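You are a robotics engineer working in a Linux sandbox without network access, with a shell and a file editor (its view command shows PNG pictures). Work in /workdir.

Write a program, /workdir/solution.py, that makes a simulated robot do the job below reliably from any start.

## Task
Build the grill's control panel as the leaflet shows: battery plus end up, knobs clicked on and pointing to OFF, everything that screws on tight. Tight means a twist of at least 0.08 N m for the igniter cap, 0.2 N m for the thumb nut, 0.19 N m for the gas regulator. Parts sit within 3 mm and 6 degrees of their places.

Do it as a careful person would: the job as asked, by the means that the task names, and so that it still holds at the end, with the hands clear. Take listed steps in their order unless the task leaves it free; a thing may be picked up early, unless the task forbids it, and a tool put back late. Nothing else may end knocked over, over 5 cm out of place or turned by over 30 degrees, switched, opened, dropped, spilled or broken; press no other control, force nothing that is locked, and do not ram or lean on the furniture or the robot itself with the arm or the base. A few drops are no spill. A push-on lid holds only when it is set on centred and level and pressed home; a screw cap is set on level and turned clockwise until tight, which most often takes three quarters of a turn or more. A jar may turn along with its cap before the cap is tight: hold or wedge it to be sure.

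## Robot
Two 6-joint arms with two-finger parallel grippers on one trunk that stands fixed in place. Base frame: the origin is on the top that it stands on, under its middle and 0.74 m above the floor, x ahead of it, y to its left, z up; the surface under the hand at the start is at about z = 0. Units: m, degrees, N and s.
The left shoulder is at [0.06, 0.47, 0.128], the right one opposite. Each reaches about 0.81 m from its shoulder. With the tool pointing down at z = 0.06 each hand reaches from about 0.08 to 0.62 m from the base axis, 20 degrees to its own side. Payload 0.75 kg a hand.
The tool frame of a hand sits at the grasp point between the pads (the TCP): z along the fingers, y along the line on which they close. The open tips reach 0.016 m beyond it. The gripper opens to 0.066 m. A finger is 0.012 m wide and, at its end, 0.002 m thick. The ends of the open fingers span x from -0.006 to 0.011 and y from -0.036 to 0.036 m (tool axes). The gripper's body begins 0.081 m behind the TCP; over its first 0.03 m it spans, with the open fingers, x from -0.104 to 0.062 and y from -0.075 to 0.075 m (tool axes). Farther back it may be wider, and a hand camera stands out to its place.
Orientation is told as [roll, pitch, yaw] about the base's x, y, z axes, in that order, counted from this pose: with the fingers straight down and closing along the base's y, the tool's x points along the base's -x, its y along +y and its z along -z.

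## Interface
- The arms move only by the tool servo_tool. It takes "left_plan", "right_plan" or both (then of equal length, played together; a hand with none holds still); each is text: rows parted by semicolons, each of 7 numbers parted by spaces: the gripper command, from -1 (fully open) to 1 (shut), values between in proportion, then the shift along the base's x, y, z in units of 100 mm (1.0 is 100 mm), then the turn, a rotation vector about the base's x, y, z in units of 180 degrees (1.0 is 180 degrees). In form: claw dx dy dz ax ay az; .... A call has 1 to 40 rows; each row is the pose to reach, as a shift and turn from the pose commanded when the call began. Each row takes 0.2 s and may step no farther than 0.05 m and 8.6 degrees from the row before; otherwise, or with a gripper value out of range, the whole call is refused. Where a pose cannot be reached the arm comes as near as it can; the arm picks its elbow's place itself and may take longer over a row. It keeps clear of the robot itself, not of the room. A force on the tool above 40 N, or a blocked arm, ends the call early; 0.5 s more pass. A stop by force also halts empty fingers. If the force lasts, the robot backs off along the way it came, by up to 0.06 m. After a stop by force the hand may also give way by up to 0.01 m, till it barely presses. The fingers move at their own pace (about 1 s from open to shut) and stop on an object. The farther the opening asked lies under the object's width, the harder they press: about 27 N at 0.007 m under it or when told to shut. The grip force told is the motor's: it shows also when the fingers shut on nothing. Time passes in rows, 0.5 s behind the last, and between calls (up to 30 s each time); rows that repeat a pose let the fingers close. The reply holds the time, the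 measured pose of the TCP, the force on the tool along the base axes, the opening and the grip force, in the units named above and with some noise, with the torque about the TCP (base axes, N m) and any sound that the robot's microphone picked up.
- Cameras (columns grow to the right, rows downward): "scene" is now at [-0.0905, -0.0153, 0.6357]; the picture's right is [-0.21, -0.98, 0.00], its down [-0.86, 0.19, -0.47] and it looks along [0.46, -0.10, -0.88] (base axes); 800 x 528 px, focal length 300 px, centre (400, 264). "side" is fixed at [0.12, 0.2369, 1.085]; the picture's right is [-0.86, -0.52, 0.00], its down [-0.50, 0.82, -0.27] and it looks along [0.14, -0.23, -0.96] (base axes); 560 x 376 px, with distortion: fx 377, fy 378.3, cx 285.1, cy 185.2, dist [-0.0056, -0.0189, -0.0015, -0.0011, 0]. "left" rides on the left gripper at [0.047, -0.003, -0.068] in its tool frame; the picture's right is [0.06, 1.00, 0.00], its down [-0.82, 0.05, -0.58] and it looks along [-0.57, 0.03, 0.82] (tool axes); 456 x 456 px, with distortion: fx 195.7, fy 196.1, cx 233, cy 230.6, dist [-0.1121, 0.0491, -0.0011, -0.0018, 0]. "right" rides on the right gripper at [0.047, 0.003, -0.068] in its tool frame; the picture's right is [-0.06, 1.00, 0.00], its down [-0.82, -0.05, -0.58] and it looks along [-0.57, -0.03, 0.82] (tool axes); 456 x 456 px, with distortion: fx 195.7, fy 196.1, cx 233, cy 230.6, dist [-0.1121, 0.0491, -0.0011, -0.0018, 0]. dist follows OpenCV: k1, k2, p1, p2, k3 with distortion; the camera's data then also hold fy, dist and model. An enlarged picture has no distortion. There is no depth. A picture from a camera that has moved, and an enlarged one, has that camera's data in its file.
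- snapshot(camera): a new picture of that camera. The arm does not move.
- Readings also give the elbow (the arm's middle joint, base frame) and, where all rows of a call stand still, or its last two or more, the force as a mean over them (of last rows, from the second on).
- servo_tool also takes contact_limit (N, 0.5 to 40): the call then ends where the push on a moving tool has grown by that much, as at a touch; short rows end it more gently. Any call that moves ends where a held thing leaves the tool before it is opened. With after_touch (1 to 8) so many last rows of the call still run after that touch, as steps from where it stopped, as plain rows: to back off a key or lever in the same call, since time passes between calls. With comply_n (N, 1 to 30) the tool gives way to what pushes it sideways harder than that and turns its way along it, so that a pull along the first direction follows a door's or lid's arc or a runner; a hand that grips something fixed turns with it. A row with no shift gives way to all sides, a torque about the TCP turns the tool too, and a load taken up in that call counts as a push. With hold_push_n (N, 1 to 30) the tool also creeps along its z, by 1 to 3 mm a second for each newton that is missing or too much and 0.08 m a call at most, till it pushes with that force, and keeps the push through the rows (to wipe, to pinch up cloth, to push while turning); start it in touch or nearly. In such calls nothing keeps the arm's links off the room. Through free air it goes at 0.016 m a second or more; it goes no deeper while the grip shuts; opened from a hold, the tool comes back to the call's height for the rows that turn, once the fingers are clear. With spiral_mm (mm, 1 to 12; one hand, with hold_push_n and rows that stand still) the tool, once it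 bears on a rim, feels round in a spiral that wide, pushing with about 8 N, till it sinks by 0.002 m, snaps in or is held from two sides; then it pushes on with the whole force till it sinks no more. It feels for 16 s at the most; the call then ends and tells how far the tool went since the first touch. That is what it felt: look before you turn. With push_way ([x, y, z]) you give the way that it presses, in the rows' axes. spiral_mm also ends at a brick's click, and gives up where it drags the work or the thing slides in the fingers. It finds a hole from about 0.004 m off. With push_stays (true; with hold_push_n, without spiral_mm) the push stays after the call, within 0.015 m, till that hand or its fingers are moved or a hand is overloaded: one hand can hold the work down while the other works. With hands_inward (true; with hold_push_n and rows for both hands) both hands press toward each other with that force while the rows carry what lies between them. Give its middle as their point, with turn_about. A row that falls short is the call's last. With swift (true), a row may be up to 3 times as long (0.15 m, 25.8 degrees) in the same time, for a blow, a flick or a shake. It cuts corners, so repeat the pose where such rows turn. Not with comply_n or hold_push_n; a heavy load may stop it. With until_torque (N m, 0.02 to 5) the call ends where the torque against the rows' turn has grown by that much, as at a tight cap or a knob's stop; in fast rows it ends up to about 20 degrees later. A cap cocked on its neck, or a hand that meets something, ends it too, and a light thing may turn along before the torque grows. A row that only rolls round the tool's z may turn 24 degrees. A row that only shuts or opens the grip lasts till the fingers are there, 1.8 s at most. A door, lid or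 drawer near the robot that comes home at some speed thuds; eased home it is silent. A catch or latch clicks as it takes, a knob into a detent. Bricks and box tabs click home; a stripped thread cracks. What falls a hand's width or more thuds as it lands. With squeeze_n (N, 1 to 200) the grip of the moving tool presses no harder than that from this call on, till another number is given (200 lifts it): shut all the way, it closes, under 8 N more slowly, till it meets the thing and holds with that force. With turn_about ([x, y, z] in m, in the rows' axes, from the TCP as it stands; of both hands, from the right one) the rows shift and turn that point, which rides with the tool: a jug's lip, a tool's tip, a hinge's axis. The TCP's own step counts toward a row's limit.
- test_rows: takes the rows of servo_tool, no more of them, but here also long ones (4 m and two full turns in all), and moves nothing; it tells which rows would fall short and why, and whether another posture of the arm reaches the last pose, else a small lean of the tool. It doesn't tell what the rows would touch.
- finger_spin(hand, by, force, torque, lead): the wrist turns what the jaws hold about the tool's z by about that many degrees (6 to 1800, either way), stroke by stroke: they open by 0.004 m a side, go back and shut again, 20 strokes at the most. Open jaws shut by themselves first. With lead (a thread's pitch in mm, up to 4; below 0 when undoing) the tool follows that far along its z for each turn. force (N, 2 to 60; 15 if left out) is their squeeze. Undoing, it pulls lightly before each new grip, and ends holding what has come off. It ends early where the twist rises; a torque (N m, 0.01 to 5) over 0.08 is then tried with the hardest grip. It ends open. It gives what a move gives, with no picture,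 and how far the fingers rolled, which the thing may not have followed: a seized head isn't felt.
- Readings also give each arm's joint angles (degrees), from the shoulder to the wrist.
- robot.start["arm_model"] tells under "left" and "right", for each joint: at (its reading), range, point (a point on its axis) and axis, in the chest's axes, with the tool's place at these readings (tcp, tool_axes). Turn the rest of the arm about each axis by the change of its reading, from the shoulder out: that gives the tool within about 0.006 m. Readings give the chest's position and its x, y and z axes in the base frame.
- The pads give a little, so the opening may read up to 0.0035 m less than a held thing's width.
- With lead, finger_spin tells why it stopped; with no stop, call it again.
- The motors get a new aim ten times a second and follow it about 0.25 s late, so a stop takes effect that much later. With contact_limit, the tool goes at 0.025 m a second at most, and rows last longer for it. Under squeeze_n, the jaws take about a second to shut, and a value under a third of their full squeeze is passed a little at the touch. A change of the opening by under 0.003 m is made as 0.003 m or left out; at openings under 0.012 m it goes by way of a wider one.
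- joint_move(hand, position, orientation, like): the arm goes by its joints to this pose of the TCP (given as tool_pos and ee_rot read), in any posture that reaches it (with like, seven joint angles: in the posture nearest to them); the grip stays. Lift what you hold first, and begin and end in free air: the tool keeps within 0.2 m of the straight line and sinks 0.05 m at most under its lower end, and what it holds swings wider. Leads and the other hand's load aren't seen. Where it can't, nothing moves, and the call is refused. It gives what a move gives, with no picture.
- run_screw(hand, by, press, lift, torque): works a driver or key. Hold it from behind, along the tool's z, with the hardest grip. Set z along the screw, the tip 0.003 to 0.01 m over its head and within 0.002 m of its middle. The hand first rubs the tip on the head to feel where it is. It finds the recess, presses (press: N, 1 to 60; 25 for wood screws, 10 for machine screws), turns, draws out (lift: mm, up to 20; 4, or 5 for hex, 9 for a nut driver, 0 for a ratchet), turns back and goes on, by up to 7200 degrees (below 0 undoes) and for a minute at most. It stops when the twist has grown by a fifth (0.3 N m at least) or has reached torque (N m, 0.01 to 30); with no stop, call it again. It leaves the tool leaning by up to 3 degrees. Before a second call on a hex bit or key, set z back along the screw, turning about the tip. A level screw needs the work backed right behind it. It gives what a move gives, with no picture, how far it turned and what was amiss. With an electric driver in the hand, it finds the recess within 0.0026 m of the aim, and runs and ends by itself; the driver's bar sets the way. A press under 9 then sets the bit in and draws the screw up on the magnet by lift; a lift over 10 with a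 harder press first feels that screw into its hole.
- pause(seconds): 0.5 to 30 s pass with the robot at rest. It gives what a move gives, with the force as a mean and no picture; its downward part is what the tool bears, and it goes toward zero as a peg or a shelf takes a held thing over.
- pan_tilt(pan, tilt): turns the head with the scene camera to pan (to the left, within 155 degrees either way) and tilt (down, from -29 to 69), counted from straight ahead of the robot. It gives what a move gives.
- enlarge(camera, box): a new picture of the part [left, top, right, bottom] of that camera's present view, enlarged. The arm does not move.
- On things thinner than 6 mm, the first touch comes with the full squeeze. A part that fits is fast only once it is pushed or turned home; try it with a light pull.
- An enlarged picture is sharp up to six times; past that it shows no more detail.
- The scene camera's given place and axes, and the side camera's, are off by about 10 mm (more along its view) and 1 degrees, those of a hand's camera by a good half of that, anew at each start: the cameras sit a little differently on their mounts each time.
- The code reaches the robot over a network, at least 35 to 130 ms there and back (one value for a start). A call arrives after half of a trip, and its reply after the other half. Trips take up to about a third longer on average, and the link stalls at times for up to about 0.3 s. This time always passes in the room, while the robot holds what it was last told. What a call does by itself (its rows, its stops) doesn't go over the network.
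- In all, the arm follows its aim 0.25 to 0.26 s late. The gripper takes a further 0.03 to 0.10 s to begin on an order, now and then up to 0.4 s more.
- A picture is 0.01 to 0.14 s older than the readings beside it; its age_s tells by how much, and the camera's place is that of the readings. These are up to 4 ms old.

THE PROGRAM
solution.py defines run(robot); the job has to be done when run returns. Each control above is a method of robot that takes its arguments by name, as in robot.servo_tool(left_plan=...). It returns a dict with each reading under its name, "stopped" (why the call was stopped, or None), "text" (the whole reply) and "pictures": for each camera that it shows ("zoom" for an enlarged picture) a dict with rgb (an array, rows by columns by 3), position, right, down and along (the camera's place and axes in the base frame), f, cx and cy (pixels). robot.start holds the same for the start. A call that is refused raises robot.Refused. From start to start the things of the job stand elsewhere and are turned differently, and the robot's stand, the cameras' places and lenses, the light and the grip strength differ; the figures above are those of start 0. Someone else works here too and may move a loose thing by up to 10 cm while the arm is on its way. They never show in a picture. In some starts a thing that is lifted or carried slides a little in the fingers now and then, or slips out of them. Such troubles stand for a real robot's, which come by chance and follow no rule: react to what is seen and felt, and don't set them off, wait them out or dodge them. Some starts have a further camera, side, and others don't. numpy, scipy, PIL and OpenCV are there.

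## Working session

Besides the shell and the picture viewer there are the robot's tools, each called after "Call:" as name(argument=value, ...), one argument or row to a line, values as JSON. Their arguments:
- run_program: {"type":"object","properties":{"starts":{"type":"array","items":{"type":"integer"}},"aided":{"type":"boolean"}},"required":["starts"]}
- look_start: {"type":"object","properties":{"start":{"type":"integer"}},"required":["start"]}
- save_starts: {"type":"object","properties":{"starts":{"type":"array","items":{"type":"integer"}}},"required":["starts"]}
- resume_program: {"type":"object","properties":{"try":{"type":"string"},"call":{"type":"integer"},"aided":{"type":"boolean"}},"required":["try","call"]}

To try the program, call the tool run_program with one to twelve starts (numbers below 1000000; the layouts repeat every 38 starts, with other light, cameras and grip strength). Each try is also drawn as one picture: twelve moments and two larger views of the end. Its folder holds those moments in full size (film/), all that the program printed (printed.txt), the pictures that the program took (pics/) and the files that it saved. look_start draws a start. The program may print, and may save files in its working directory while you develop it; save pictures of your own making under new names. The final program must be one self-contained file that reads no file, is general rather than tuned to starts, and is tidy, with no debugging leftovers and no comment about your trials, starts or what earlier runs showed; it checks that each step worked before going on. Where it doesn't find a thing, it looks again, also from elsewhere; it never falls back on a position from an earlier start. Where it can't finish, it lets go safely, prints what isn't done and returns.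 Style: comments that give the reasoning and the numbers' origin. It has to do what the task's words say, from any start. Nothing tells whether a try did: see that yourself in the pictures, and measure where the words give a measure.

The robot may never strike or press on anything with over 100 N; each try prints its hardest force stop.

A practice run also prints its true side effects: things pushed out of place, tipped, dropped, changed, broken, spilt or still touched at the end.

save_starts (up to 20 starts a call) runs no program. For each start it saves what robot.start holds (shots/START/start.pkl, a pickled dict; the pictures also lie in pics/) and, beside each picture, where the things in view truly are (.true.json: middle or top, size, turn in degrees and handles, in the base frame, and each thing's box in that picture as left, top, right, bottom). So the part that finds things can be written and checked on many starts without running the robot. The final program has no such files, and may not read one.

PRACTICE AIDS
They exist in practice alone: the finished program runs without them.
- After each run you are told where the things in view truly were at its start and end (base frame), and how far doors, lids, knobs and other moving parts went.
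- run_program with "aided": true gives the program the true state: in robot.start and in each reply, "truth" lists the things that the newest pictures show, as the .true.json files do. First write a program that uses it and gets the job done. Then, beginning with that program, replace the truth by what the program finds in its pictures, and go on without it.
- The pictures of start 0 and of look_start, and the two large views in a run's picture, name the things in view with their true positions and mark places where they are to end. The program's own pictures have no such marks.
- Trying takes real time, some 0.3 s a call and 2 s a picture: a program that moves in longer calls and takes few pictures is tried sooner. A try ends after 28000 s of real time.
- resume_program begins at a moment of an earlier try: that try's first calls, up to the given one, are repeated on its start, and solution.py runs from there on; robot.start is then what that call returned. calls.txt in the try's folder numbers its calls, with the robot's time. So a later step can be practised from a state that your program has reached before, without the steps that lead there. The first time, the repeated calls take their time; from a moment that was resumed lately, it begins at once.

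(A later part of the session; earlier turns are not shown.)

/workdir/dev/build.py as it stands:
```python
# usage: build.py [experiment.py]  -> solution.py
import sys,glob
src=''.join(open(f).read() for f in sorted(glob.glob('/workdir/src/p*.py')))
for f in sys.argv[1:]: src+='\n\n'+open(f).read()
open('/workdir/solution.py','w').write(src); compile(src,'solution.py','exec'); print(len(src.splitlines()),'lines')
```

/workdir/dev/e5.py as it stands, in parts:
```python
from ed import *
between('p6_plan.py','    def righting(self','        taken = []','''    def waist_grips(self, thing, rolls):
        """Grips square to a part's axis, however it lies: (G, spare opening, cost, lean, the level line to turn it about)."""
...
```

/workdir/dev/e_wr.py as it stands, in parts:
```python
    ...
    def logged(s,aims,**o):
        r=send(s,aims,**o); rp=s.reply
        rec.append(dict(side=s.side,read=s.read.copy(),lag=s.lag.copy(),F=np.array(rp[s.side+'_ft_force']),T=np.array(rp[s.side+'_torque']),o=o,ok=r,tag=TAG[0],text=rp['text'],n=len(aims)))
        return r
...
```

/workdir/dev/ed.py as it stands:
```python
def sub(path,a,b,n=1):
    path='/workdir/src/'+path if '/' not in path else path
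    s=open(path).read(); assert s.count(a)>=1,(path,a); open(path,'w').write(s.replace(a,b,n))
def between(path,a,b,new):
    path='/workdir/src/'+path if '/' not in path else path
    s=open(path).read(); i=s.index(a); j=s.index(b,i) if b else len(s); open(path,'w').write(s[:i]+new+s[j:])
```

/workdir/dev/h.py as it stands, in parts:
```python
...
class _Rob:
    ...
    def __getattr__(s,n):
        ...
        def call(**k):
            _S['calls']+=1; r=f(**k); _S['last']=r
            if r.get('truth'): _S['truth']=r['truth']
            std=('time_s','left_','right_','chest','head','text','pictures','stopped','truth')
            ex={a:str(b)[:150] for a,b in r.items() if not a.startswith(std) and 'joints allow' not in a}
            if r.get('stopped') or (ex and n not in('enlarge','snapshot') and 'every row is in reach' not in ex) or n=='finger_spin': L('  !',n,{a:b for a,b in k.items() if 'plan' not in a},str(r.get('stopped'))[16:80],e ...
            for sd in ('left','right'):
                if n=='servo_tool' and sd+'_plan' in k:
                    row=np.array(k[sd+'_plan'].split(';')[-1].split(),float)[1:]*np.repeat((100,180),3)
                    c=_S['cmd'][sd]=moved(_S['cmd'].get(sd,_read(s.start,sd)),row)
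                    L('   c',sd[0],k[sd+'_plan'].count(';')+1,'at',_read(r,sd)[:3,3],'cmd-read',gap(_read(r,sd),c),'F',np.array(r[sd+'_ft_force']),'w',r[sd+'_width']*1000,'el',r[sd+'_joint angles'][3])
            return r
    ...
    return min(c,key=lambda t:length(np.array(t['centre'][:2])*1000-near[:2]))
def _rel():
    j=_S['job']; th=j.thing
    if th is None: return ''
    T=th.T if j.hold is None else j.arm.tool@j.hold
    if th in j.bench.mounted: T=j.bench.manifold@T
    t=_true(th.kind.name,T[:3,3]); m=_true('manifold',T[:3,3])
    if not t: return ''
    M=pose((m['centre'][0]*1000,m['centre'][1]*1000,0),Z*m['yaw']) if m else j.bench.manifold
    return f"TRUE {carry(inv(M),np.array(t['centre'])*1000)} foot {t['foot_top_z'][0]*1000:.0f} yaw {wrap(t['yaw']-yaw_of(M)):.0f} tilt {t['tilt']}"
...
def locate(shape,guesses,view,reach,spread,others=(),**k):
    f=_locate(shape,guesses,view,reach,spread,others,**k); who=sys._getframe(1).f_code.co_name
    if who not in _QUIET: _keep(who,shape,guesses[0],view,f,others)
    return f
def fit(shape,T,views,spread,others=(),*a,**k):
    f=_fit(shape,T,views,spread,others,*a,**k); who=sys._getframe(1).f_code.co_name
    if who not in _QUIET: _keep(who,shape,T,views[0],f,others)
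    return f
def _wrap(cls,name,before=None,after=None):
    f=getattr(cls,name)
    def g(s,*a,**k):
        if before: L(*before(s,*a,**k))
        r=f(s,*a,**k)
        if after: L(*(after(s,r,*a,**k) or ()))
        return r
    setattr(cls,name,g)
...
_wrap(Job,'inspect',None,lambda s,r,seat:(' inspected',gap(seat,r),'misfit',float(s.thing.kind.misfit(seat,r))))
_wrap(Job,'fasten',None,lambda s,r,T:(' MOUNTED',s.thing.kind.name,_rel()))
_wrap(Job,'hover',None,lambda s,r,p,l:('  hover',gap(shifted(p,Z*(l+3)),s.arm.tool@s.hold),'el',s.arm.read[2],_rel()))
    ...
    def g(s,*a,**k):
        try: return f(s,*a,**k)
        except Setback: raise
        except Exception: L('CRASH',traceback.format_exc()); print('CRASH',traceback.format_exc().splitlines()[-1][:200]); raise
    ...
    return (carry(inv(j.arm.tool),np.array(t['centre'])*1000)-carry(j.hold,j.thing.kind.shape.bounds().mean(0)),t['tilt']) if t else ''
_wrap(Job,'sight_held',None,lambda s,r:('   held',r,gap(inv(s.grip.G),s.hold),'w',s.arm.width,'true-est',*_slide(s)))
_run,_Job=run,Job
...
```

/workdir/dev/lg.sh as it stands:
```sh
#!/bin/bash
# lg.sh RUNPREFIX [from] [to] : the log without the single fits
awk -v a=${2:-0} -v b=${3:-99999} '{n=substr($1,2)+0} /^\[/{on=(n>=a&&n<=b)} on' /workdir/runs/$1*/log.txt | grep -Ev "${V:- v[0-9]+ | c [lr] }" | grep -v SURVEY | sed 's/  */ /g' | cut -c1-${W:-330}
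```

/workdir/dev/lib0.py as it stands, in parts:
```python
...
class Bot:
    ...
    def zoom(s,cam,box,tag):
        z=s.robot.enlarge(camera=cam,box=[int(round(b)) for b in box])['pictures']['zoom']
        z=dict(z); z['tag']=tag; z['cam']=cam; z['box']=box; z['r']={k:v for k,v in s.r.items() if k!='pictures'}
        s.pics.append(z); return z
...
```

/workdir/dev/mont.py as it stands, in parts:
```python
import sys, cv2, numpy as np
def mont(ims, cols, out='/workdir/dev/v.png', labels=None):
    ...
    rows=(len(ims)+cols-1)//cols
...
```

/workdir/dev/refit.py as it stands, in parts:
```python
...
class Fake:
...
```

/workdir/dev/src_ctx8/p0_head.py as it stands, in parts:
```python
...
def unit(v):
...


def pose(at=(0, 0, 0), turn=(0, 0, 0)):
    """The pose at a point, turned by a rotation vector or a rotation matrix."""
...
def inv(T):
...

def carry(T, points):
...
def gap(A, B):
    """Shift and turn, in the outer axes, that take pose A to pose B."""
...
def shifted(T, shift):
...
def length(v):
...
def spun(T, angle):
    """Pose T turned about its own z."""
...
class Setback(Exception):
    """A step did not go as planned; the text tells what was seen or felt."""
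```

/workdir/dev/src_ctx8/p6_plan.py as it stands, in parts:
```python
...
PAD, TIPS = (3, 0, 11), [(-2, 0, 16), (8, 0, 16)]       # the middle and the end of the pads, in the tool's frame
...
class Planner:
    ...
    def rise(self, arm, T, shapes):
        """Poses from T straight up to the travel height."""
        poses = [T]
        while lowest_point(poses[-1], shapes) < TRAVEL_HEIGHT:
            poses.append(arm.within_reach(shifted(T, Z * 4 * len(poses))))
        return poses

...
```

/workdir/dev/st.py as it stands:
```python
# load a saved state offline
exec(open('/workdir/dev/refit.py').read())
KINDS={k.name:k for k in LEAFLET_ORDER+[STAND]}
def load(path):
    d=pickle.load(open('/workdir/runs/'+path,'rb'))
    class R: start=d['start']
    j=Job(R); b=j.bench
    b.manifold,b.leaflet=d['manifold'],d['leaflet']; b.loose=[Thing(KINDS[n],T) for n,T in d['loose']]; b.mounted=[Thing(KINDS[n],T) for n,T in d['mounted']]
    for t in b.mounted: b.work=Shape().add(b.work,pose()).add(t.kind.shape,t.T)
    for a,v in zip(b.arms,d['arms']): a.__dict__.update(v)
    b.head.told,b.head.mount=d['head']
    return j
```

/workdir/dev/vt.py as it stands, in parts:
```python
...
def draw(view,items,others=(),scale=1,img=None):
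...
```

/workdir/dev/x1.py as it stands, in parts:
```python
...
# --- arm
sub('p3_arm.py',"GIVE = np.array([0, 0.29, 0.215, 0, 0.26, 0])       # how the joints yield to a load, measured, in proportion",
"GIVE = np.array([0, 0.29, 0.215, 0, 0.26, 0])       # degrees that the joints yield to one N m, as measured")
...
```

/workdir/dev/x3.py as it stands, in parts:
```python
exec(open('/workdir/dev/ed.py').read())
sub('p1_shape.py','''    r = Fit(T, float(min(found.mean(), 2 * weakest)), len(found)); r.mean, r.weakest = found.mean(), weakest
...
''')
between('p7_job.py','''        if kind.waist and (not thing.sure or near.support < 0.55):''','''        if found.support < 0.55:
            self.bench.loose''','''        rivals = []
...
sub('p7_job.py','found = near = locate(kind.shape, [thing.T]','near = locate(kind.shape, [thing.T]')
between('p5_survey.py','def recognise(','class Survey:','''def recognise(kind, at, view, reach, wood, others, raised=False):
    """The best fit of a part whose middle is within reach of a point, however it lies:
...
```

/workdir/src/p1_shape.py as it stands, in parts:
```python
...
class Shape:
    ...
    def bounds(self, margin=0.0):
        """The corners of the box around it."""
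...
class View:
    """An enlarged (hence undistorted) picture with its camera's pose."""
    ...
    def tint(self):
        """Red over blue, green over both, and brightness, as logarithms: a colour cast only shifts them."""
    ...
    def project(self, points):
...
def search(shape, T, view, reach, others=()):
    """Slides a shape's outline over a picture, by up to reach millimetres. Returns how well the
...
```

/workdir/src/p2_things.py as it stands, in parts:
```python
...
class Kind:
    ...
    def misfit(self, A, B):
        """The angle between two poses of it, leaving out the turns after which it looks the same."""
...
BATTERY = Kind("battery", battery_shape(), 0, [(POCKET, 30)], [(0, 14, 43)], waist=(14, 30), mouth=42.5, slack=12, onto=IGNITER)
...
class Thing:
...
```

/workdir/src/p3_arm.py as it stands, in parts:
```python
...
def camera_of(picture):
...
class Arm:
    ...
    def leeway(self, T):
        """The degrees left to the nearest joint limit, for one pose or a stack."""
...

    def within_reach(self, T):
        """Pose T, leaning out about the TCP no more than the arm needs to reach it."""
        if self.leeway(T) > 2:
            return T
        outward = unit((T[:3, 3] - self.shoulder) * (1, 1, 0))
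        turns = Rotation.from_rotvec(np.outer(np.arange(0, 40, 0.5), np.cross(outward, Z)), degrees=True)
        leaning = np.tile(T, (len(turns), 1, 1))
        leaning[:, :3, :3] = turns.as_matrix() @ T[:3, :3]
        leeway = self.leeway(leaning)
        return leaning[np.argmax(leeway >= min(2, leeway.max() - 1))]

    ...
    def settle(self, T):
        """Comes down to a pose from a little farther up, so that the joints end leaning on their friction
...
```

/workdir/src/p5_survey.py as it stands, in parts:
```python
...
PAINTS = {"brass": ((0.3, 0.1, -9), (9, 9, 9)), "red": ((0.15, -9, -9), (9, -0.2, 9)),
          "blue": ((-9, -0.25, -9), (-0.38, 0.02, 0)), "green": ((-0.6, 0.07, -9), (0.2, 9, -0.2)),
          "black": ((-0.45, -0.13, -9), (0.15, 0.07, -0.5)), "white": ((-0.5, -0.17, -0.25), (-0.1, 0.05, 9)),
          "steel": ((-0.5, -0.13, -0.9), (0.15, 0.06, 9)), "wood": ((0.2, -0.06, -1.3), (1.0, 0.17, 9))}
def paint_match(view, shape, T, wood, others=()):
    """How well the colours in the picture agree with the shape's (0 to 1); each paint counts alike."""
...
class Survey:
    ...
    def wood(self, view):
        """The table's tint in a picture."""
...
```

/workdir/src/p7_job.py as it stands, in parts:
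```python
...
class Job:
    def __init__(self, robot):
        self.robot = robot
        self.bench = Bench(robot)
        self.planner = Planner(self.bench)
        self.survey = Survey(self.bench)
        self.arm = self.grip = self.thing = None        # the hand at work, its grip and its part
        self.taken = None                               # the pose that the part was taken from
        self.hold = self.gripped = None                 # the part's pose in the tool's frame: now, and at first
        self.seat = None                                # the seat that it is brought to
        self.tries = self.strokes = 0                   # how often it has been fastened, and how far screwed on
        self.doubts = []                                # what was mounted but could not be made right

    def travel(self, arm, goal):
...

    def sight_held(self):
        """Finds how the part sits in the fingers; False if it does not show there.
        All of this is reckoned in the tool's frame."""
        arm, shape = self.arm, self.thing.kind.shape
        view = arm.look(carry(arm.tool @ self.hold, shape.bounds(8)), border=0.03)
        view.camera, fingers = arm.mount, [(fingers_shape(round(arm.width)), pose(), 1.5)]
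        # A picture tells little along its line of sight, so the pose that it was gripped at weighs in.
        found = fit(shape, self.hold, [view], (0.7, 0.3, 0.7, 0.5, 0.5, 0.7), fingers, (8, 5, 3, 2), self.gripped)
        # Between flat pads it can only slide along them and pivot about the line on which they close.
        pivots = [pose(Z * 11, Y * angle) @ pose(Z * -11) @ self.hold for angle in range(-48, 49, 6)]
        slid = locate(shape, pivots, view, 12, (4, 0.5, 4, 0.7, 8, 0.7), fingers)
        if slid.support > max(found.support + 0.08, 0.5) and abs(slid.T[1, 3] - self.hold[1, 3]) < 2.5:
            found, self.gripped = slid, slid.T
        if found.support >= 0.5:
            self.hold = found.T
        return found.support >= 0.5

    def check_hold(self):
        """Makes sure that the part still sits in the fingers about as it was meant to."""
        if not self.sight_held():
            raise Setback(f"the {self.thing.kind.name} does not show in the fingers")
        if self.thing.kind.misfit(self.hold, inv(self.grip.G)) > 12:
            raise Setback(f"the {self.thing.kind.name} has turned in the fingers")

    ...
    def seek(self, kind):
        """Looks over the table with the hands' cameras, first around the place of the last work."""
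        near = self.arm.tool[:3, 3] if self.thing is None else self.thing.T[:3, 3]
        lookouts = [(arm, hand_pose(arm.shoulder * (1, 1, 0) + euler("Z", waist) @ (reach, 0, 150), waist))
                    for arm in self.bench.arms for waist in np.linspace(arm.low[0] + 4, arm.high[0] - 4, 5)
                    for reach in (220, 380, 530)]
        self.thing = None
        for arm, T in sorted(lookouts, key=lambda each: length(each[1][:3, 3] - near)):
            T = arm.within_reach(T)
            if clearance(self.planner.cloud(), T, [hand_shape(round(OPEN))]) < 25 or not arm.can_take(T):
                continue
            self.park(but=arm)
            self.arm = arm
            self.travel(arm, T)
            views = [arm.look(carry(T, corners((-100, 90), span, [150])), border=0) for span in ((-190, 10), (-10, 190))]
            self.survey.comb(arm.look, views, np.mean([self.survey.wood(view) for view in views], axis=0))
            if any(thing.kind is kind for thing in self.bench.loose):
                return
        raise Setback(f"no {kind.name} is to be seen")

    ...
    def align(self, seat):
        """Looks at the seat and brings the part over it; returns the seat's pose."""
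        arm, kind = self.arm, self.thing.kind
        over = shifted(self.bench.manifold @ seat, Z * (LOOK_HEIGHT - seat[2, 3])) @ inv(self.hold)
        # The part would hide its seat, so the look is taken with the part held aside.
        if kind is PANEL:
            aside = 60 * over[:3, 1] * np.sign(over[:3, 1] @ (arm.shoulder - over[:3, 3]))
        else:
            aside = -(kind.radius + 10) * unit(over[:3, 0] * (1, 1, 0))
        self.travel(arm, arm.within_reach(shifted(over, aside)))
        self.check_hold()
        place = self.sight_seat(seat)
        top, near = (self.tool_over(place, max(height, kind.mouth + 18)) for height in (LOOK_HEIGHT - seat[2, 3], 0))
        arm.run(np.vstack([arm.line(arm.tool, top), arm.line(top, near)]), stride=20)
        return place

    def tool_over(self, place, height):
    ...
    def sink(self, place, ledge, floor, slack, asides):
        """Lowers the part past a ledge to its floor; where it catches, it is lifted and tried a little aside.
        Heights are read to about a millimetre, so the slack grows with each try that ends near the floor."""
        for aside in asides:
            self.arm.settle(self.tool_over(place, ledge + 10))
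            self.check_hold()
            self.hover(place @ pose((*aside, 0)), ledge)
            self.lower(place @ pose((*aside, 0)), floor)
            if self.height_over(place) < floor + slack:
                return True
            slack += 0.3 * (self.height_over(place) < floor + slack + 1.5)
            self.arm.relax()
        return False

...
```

```bash
cd /workdir && python3 dev/sv.py 040_start14 3 56 58 59 && W=200 dev/lg.sh 040_start14 1030 1075 | tail -12;  W=200 dev/lg.sh 040_start14 1195 1215 | tail -12; W=250 dev/lg.sh 040_start10 | grep -E "riddles|SETBACK|replan|SETDOWN|SEEK" | head -30
```

```text
[1063] pushed 12 at [331.8 -24.6 93.3] F [-1.2 -2. 18.1] True
[1064] ! servo_tool {} {'stops so far': '1, the hardest at 40 N'}
[1065] ! servo_tool {} {'stops so far': '1, the hardest at 40 N'}
[1066] ! servo_tool {} {'stops so far': '1, the hardest at 40 N'}
[1068] inspected [ 1.2 0.8 -0.9 -0.1 0.2 -0.2] misfit 0.32
[1068] MOUNTED knob TRUE [67. 1. 81.] foot 68 yaw 0 tilt 0
[1068] STATE 13 t None
[1068] SETBACK no hand can take the battery TRUE [67. 1. 81.] foot 68 yaw 0 tilt 0
[1068] RECOVER
[1069] ! servo_tool {} {'stops so far': '1, the hardest at 40 N'}
[1070] ! pan_tilt {'pan': -2.099077526647539, 'tilt': 50.025385666336824} {'stops so far': '1, the hardest at 40 N'}
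[1073] ! pan_tilt {'pan': 0.8620405038410618, 'tilt': 59.032870903426165} {'stops so far': '1, the hardest at 40 N'}
[1203] inspected [ 0.9 -0.8 0.2 0. 0.3 0.1] misfit 0.27
[1203] MOUNTED igniter cap TRUE [133. 1. 77.] foot 62 yaw 83 tilt 0
[1203] STATE 15 t None
[1204] ! servo_tool {} {'stops so far': '1, the hardest at 40 N'}
[1206] PICK regulator left final True cost 6.4 w 46 [395.1 408.1 -2.2] tilt 0.24 q [-10.5 8.4 118.6 -0. 53.3 4.5]
[1207] ! servo_tool {} {'stops so far': '1, the hardest at 40 N'}
[1208] ! servo_tool {} {'stops so far': '1, the hardest at 40 N'}
[1209] SETBACK the regulator is not where it was 
[1209] RECOVER
[1210] ! servo_tool {} {'stops so far': '1, the hardest at 40 N'}
[1211] ! pan_tilt {'pan': -3.6596037857341126, 'tilt': 50.094537096992916} {'stops so far': '1, the hardest at 40 N'}
[1214] ! pan_tilt {'pan': 1.2940242071097963, 'tilt': 58.99788368332591} {'stops so far': '1, the hardest at 40 N'}
[95] riddles [[388.0, -606.0], [19.0, -610.0], [387.0, -606.0], [484.0, 59.0], [309.0, 271.0], [309.0, 271.0], [491.0, 249.0], [488.0, 187.0], [487.0, 125.0], [484.0, 59.0], [491.0, 249.0]] missing ['valve']
[115] riddles [[339.0, -603.0], [28.0, -611.0], [420.0, -605.0], [484.0, 59.0], [309.0, 271.0], [309.0, 272.0], [491.0, 249.0], [489.0, 187.0], [487.0, 125.0], [484.0, 59.0], [491.0, 249.0]] missing ['valve']
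[144] riddles [[377.0, -596.0], [9.0, -599.0], [465.0, -594.0], [9.0, -599.0], [377.0, -596.0], [551.0, -569.0], [308.0, 10.0], [308.0, 13.0], [485.0, 59.0], [308.0, 126.0], [308.0, 178.0], [491.0, 249.0], [489.0, 187.0], [487.0, 125.0], [484.0, 59.0
[202] SEEK valve
[208] riddles [[309.0, 276.0], [309.0, 276.0]] missing ['valve']
[218] riddles [[487.0, 124.0], [495.0, 250.0], [617.0, 300.0], [574.0, 233.0], [488.0, 124.0]] missing ['valve']
[223] riddles [[488.0, 125.0], [494.0, 249.0], [616.0, 301.0], [574.0, 233.0], [489.0, 124.0]] missing ['valve']
[231] riddles [[590.0, 52.0], [485.0, 124.0], [589.0, 277.0], [590.0, 53.0], [489.0, 250.0], [487.0, 187.0], [589.0, 277.0], [485.0, 124.0]] missing ['valve']
[238] riddles [[309.0, 3.0], [310.0, 2.0]] missing ['valve']
[248] riddles [[310.0, 262.0], [234.0, 475.0], [311.0, 261.0]] missing ['valve']
[253] riddles [[313.0, 270.0]] missing ['valve']
[254] riddles [[313.0, 274.0]] missing ['valve']
[256] riddles [[309.0, 269.0], [309.0, 320.0]] missing ['valve']
[275] riddles [[311.0, 247.0]] missing ['valve']
[895] SETDOWN [240. 40. 0.] tilt 0.0
```

View /workdir/dev/v.png

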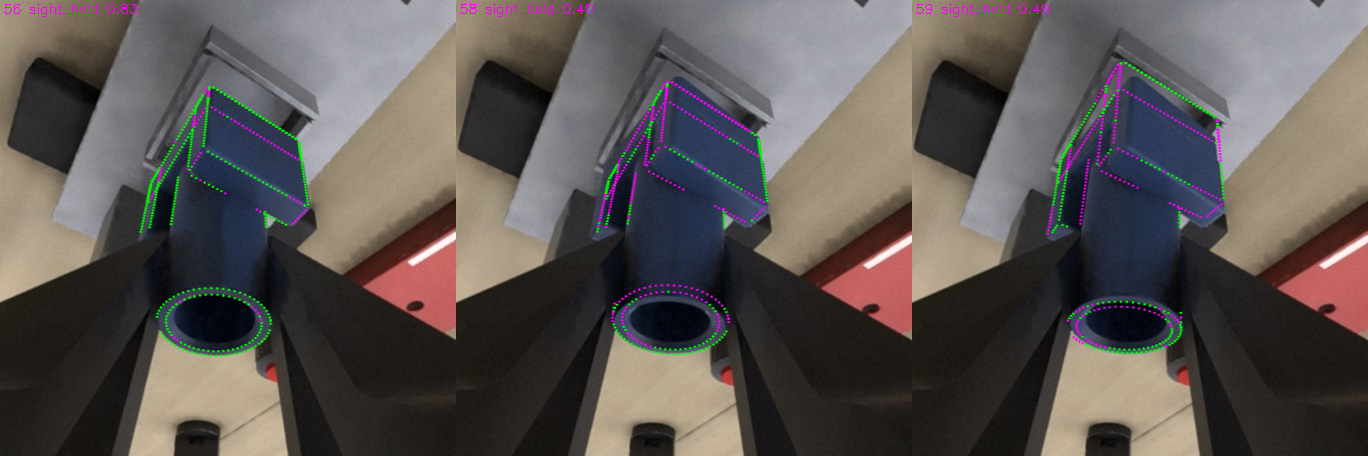

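```bash
cd /workdir && for f in runs/040*/log.txt runs/037*/log.txt; do echo $f $(grep SURVEY $f | grep -oE "\('(battery|stand)'[^)]*\)" | head -6); done
```

```text
runs/040_start10/log.txt ('stand', 348, -131, 0) ('battery', 474, -115, 0)
runs/040_start11/log.txt ('stand', 345, -127, 0) ('battery', 217, 66, 0)
runs/040_start12/log.txt ('battery', 355, -383, 0) ('stand', 342, -233, 0) ('battery', 355, -383, 0) ('stand', 342, -233, 1)
runs/040_start13/log.txt ('stand', 353, -333, 0) ('battery', 328, -418, 1)
runs/040_start14/log.txt ('stand', 344, -226, 0) ('battery', 355, -280, 91) ('stand', 347, -226, 0) ('battery', 362, -282, 0) ('battery', 362, -282, 0) ('stand', 348, -226, 0)
runs/040_start15/log.txt ('stand', 353, -129, 0) ('battery', 138, 110, 15)
runs/037_start10/log.txt ('stand', 350, -131, 0) ('battery', 473, -115, 0) ('stand', 347, -131, 0) ('battery', 473, -115, 0) ('stand', 347, -131, 0) ('battery', 473, -115, 0)
runs/037_start11/log.txt ('stand', 345, -127, 0) ('battery', 217, 66, 0) ('stand', 348, -127, 0) ('battery', 217, 66, 0) ('stand', 345, -126, 0) ('battery', 217, 66, 0)
runs/037_start12/log.txt ('battery', 355, -383, 0) ('stand', 342, -232, 0) ('battery', 355, -383, 0) ('stand', 342, -233, 1) ('battery', 355, -383, 0) ('stand', 350, -234, 0)
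runs/037_start2/log.txt ('stand', 345, -323, 1) ('battery', 213, -340, 0) ('stand', 348, -323, 1) ('battery', 213, -340, 0) ('stand', 345, -323, 0) ('battery', 213, -340, 0)
runs/037_start4/log.txt ('stand', 297, -131, 0) ('battery', 190, -8, 23) ('stand', 297, -131, 0) ('battery', 190, -9, 23) ('stand', 295, -131, 0) ('battery', 190, -8, 23)
runs/037_start6/log.txt ('stand', 303, -284, 0) ('battery', 90, 24, 0) ('stand', 296, -285, 0) ('battery', 91, 24, 0)
runs/037_start8/log.txt ('stand', 343, -333, 0) ('battery', 215, -173, 0) ('stand', 343, -333, 0) ('battery', 216, -173, 0) ('stand', 343, -332, 0) ('battery', 215, -173, 0)
runs/037_start9/log.txt ('stand', 356, -233, 0) ('battery', 537, 6, 0) ('stand', 352, -233, 0) ('battery', 537, 6, 0) ('stand', 352, -233, 0) ('battery', 537, 6, 0)
```

```bash
cd /workdir && grep -n "PICK battery" -A12 runs/040_start15/log.txt | grep " v[0-9]" | cut -c1-120;  grep -n "PICK battery" -A12 runs/040_start14/log.txt | grep " v[0-9]" | cut -c1-120; grep -n "PICK battery" -B3 runs/040_start14/log.txt | cut -c1-200 | tail -3; ls runs/040_start14 runs/040_start14/pics | head -40 | tr '\n' ' '; cat dev/sv.py
```

```text
1025-[772]    v252 sight sup 0.84 190 moved [ 0.4 -0.1 -1.1 -0.4  1.   5.3]
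1030-[777]    v253 sight sup 0.85 208 moved [-0.3 -0.2  0.4  0.  -0.2 -0.1]
1033-[780]    v254 sight sup 0.93 207 moved [ 0.1 -0.1 -0.1  0.   0.2  0.1]
1037-[784]    v255 sight_held sup 0.77 103 moved [ 0.  -0.1  0.2  0.2 -0.1  0.1]
1038-[784]    v256 sight_held sup 0.85 110 moved [16.4  0.3 20.  -0.1 30.8 -0.1]
1753-[1113]    v301 sight sup 0.85 212 moved [-2.6 -4.8 -0.3  0.2  0.1  0.1]
1758-[1116]    v302 sight sup 0.88 211 moved [ 0.2  0.  -0.4  0.1  0.2  0. ]
1746-[1108]  riddles [[388.0, -296.0], [359.0, -282.0], [359.0, -282.0], [388.0, -296.0], [292.0, 51.0], [292.0, 185.0], [-26.0, 389.0]] missing []
1747-[1108] SURVEY [('stand', 345, -226, 0), ('igniter cap', 426, -180, 1), ('regulator', 395, 408, 0), ('battery', 359, -281, 1)] MISSING []
1748:[1110] PICK battery right final True cost 28.59 w 14 [ 358.8 -281.3    1.4] tilt 0.69 q [ 32.4   7.6 114.   -0.8  58.1  33. ]
runs/040_start14: calls.txt film film.png log.txt pics printed.txt solution.py state0.pkl state1.pkl state10.pkl state11.pkl state12.pkl state13.pkl state14.pkl state15.pkl state16.pkl state2.pkl state3.pkl state4.pkl state5.pkl state6.pkl state7.pkl state8.pkl state9.pkl views  runs/040_start14/pics: 000_left.json 000_left.png 000_right.json 000_right.png 000_scene.json 000_scene.png 000_side.json 000_side.png 003_zoom.json 003_zoom.png 006_zoom.json 006_zoom.png # sv.py RUN cols n1 n2 ... : overlay pictures of logged fits
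import sys,pickle,glob,cv2,numpy as np
sys.path.insert(0,'/workdir/dev')
from mont import mont
run=glob.glob(f'/workdir/runs/{sys.argv[1]}*')[0]; ims=[]; lab=[]
for n in sys.argv[3:]:
    raw=n.endswith('r'); n=n.rstrip('r')
    im=cv2.imread(f'{run}/views/{n}.jpg'); d=pickle.load(open(f'{run}/views/{n}.pkl','rb'))
    if not raw:
        for a,ok in zip(d['px'],d['ok']): cv2.circle(im,(int(a[0]*16),int(a[1]*16)),9,(0,255,0) if ok else (255,0,255),-1,cv2.LINE_AA,4)
    ims.append(im); lab.append(f"{n} {d['who']} {d['sup']:.2f}")
mont(ims,int(sys.argv[2]),labels=lab)
```

```bash
cd /workdir && cat > dev/t55.py <<'EOF'
# head close views of the battery in a run's first survey
exec(open('/workdir/dev/st.py').read())
import json
ims=[];lab=[]
for run,at in (('040_start14',(365,-286)),('040_start15',(127,105)),('037_start4',(190,-8))):
    j=load(run+'/state0.pkl'); b=j.bench; out=[]
    for f in sorted(glob.glob(f'/workdir/runs/{run}/pics/*zoom.json')):
        p=json.load(open(f))
        if int(f.split('/')[-1].split('_')[0])>130 or p['position'][2]<.5: continue
        p['rgb']=cv2.imread(f[:-4]+'png')[...,::-1]; v=View(p,camera_of(p)@b.head.mount)
        px=v.project(np.r_[at,25.]); out.append((length(px-v.size/2)-v.f/10,f,v))
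    _,f,v=min(out,key=lambda e:e[0]); b.loose=[t for t in b.loose if t.kind is not BATTERY]
    w=j.survey.wood(v); g=locate(BATTERY.shape,[pose((*at,0))],v,15,(10,10,1.5,.7,.7,10))
    pts=BATTERY.shape.faces; u,vv=np.round(v.project(carry(g.T,pts[:,:3]))).astype(int).T; vis=(unit(carry(inv(g.T),v.camera[:3,3])-pts[:,:3])*pts[:,3:]).sum(1)>.3; pa=np.array(BATTERY.shape.paint)
    print(run,f[-13:],'sup %.2f paint %.2f'%(g.support,paint_match(v,BATTERY.shape,g.T,w)),'wood',w,*[(c,np.quantile((v.tint[vv,u]-w)[vis&(pa==c)],[.1,.5,.9],axis=0).T.round(2).tolist()) for c in('green','white')])
    c=v.project(np.r_[at,25.]).astype(int); ims.append(draw(v,[(BATTERY.shape,g.T)])[max(c[1]-150,0):c[1]+150,max(c[0]-150,0):c[0]+150]); lab.append(run)
for run,n in(('040_start15',253),('040_start15',255),('040_start15',256)):
    v,d=logged(run,n); ims.append(cv2.resize(draw(v,[(BATTERY.shape,d['T'])]),(300,300))); lab.append(str(n))
mont([cv2.resize(i,(300,300)) for i in ims],3,labels=lab)
EOF
OMP_NUM_THREADS=1 python3 dev/t55.py
```

```text
040_start14 071_zoom.json sup 0.82 paint 0.70 wood [0.23 0.03 5.21] ('green', [[-0.1, -0.01, 0.05], [0.1, 0.21, 0.34], [-1.23, -1.07, -0.68]]) ('white', [[-0.2, -0.08, -0.03], [-0.04, -0.02, -0.01], [-0.31, -0.11, 0.32]])
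040_start15 083_zoom.json sup 0.75 paint 0.78 wood [0.26 0.06 5.32] ('green', [[-0.05, 0.01, 0.05], [0.08, 0.14, 0.25], [-0.82, -0.68, -0.59]]) ('white', [[-0.22, -0.19, -0.06], [-0.04, -0.03, -0.02], [-0.23, 0.19, 0.23]])
037_start4 083_zoom.json sup 0.78 paint 0.68 wood [0.3  0.05 5.08] ('green', [[-0.04, 0.0, 0.05], [0.06, 0.13, 0.22], [-0.81, -0.65, -0.51]]) ('white', [[-0.21, -0.18, -0.04], [-0.04, -0.03, -0.01], [-0.25, 0.25, 0.33]])
```

View /workdir/dev/v.png

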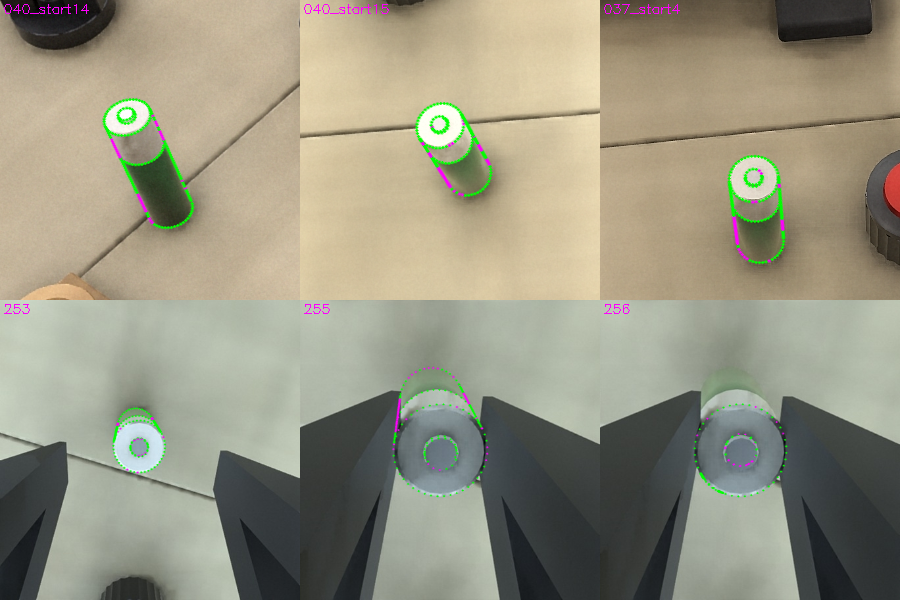

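```bash
cd /workdir && cat > dev/x4.py <<'EOF'
exec(open('/workdir/dev/ed.py').read())
sub('p5_survey.py','"green": ((-0.6, 0.07, -9)','"green": ((-0.6, 0.05, -9)')
sub('p5_survey.py','"white": ((-0.5, -0.17, -0.25), (-0.1, 0.05, 9))','"white": ((-0.5, -0.17, -0.35), (0, 0.05, 9))')
between('p7_job.py','        # Between flat pads it can only slide','        if found.support >= 0.5:','''        if found.support < 0.9:
            # Between flat pads it can slide along them, pivot about the line on which they close, and roll.
            guesses = [pose(Z * (PAD[2] + slide), Y * pivot) @ pose(Z * -PAD[2]) @ spun(self.hold, roll)
                       for slide in range(-4, 13, 4) for pivot in range(-48, 49, 6)
                       for roll in ((-7, 0, 7) if kind.period and kind.waist else (0,))]
            slid = locate(kind.shape, guesses, view, 12, (4, 0.5, 4, 0.7, 8, 3), fingers, tries=5)
            # A pivot can hide faint edges and so seem to fit; the larger it is, the clearer it has to be.
            better = slid.support - found.support > 0.07 + kind.misfit(self.hold, slid.T) / 150
            if better and slid.support > 0.5 and abs(slid.T[1, 3] - self.hold[1, 3]) < 2.5:
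                found, self.gripped = slid, slid.T
''')
sub('p7_job.py','''        arm, shape = self.arm, self.thing.kind.shape
        view = arm.look(carry(arm.tool @ self.hold, shape.bounds(8)), border=0.03)''','''        arm, kind = self.arm, self.thing.kind
        view = arm.look(carry(arm.tool @ self.hold, kind.shape.bounds(8)), border=0.03)''')
sub('p7_job.py','found = fit(shape, self.hold, [view], (0.7, 0.3','found = fit(kind.shape, self.hold, [view], (0.7, 0.3')
sub('p3_arm.py','''    def within_reach(self, T):
        """Pose T, leaning out about the TCP no more than the arm needs to reach it."""
        if self.leeway(T) > 2:''','''    def within_reach(self, T, spare=2.0):
        """Pose T, leaning out about the TCP no more than the joints need to have some degrees to spare."""
        if self.leeway(T) > spare:''')
sub('p3_arm.py','leeway >= min(2, leeway.max() - 1)','leeway >= min(spare, leeway.max() - 1)')
sub('p6_plan.py','''        """Poses from T straight up to the travel height."""''','''        """Poses from T straight up to the travel height. Near full stretch the joints' friction
        reads as a large force, so the arm is eased back from its limits on the way."""''')
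sub('p6_plan.py','poses.append(arm.within_reach(shifted(T, Z * 4 * len(poses))))','poses.append(arm.within_reach(shifted(T, Z * 4 * len(poses)), min(2 + 0.6 * len(poses), 10)))')
between('p7_job.py','''        """Looks over the table with the hands' cameras, first''','''        lookouts = [''','''        """Looks over the table with the hands' cameras: first around the place where such a part was lost,
        or else behind the arms' bases, where the head does not see."""
        lost = self.thing is not None and self.thing.kind is kind and self.thing in self.lost
        likely = [self.thing.T[:3, 3]] if lost else [arm.shoulder * (1, 1.4, 0) + X * 150 for arm in self.bench.arms]
''')
sub('p7_job.py','key=lambda each: length(each[1][:3, 3] - near))','key=lambda each: min(length(each[1][:3, 3] - at) for at in likely))')
sub('p7_job.py','''        lost = self.thing is not None and self.thing.kind is kind and self.thing in self.lost
''','''        lost = self.thing is not None and self.thing.kind is kind
''')
sub('p7_job.py','''        self.tries = self.strokes = 0

    def refasten''','''        self.thing, self.tries, self.strokes = None, 0, 0

    def refasten''')
h='/workdir/dev/h.py'
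sub(h,"and 'joints allow' not in a}","and 'joints allow' not in a and 'stops so' not in a}")
sub(h,"_wrap(Job,'fasten',None,lambda s,r,T:(' MOUNTED',s.thing.kind.name,_rel()))","_wrap(Job,'fasten',None,lambda s,r,T:(' MOUNTED',s.bench.mounted[-1].kind.name,_rel(s.bench.mounted[-1])))")
sub(h,"""def _rel():
    j=_S['job']; th=j.thing""","""def _rel(th=None):
    j=_S['job']; th=th or j.thing""")
EOF
python3 dev/x4.py; grep -n "self.thing" src/p7_job.py | grep -n -E "clear_hands|travel|but=" ; cat > dev/t56.py <<'EOF'
# replay sight_held on logged views
exec(open('/workdir/dev/st.py').read())
class A:
    tool=pose()
    def look(s,*a,**k): return s.v
for run,calls in (('040_start14',(207,285,327)),('040_start15',(784,786)),('037_start11',(1184,1248,873,186)),('037_start8',(962,1060,1108,916,975)),('037_start2',(1090,)),('037_start4',(204,208,334)),('037_start12',(250,))):
  log=open(f'/workdir/runs/{run}/log.txt').read()
  for c in calls:
    n=int(re.search(rf'\[{c}\] +v(\d+) sight_held',log)[1]); v,d=logged(run,n)
    j=Job.__new__(Job); j.arm=a=A(); a.v=v; a.mount=v.camera; a.width=d['width']; j.thing=Thing(KINDS[d['kind']],None); j.hold=j.gripped=d['guess']
    t=time.time(); r=j.sight_held(); print(run,c,d['kind'],'first %.2f'%d['sup'],r,gap(d['guess'],j.hold).round(1),round(time.time()-t,1))
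EOF
OMP_NUM_THREADS=1 python3 dev/t56.py
```

```text
3:30:        if not arm.follow(self.planner.route(arm, arm.tool, goal, load, but=self.thing)):
4:33:            arm.run(self.planner.route(arm, arm.tool, goal, load, but=self.thing))
35:433:            _, there = self.planner.berth(self.thing.kind, self.grip, self.taken, self.planner.cloud(but=self.thing))
040_start14 207 igniter first 0.40 True [ 3.3  0.3 -0.8  1.6  5.2  6.2] 0.6
040_start14 285 igniter first 0.40 True [-7.4 -0.2  8.3 -0.3 -6.3  1.9] 0.6
040_start14 327 igniter first 0.41 True [-4.   0.4  4.2  0.4 -1.   1. ] 0.6
040_start15 784 battery first 0.77 True [ 0.  -0.1  0.2  0.2 -0.1  0.1] 0.2
040_start15 786 battery first 0.85 True [14.1 -0.5  3.9  0.  17.2  1.2] 0.2
037_start11 1184 battery first 0.74 True [-0.1  0.   0.  -0.  -0.  -0. ] 0.2
037_start11 1248 battery first 0.75 True [11.3 -0.2  5.8 -0.1 21.5 -0. ] 0.2
037_start11 873 knob first 0.76 True [-1.1 -0.2  6.   0.2  0.9  0.5] 0.5
037_start11 186 igniter first 0.61 True [-0.4  0.2  5.7 -0.3  1.3 -0.3] 0.5
037_start8 962 battery first 0.69 True [21.6 -0.8 -0.   1.2 23.8  0.2] 0.2
037_start8 1060 battery first 0.74 True [10.6 -0.   5.4 -0.2 20.1 -0. ] 0.2
037_start8 1108 battery first 0.67 True [-0.2 -0.1 -0.1 -0.1 -0.1 -0.1] 0.2
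037_start8 916 battery first 0.48 True [ 2.1 -0.7  3.6  0.5  5.1  0. ] 0.2
037_start8 975 battery first 0.36 True [-26.8  -0.1  -4.   -0.1 -25.6  -0.3] 0.2
037_start2 1090 battery first 0.71 True [0.9 0.3 0.3 0.2 0.5 0.2] 0.2
037_start4 204 valve first 0.67 True [-3.2  0.2 -1.1 -0.5 -9.  -0.4] 0.4
037_start4 208 valve first 0.25 True [ -4.8  -0.2  -2.6  -2.6 -18.2   3.9] 0.4
037_start4 334 valve first 0.29 True [ 5.4 -0.1 -5.7 -0.7 22.6  0.3] 0.5
037_start12 250 valve first 0.28 True [ -6.7  -0.3  -7.4  -0.7 -25.   -0.2] 0.5
```

```bash
cd /workdir && sed -i 's|kind.misfit(self.hold, slid.T) / 150|kind.misfit(self.hold, slid.T) / 400|' src/p7_job.py && OMP_NUM_THREADS=1 python3 dev/t56.py | grep battery; python3 dev/build.py dev/h.py
```

```text
040_start15 784 battery first 0.77 True [-14.2   0.3  -3.5  -0.1 -17.3  -0.4] 0.2
040_start15 786 battery first 0.85 True [14.1 -0.5  3.9  0.  17.2  1.2] 0.2
037_start11 1184 battery first 0.74 True [11.8  0.3  6.8 -0.8 22.9 -0.2] 0.2
037_start11 1248 battery first 0.75 True [11.3 -0.2  5.8 -0.1 21.5 -0. ] 0.2
037_start8 962 battery first 0.69 True [21.6 -0.8 -0.   1.2 23.8  0.2] 0.2
037_start8 1060 battery first 0.74 True [10.6 -0.   5.4 -0.2 20.1 -0. ] 0.2
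037_start8 1108 battery first 0.67 True [21.9  0.6  0.2 -0.5 24.1 -0.1] 0.2
037_start8 916 battery first 0.48 True [ 2.1 -0.7  3.6  0.5  5.1  0. ] 0.2
037_start8 975 battery first 0.36 True [-26.8  -0.1  -4.   -0.1 -25.6  -0.3] 0.2
037_start2 1090 battery first 0.71 True [13.6  0.3  5.6  0.  23.7  0. ] 0.2
2149 lines
```

```bash
cd /workdir && cat > dev/x5.py <<'EOF'
exec(open('/workdir/dev/ed.py').read())
sub('p7_job.py','def sight_held(self):','def sight_held(self, knocked=False):')
sub('p7_job.py','''            # A pivot can hide faint edges and so seem to fit; the larger it is, the clearer it has to be.
''','''            # A pivot can hide faint edges and so seem to fit; unless the part was knocked, it has to be clear.
''')
sub('p7_job.py','kind.misfit(self.hold, slid.T) / 400','kind.misfit(self.hold, slid.T) / (500 if knocked else 120)')
sub('p7_job.py','def check_hold(self):','def check_hold(self, knocked=False):')
sub('p7_job.py','''        if not self.sight_held():
            raise Setback(f"the {self.thing.kind.name} does not show in the fingers")''','''        if not self.sight_held(knocked):
            raise Setback(f"the {self.thing.kind.name} does not show in the fingers")''')
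sub('p7_job.py','''        for aside in asides:
            self.arm.settle(self.tool_over(place, ledge + 10))
            self.check_hold()''','''        for attempt, aside in enumerate(asides):
            self.arm.settle(self.tool_over(place, ledge + 10))
            self.check_hold(knocked=attempt > 0)''')
sub('/workdir/dev/h.py',"_wrap(Job,'sight_held',None,lambda s,r:","_wrap(Job,'sight_held',None,lambda s,r,*a,**k:")
EOF
python3 dev/x5.py; python3 dev/build.py dev/h.py
```

```text
2149 lines
```

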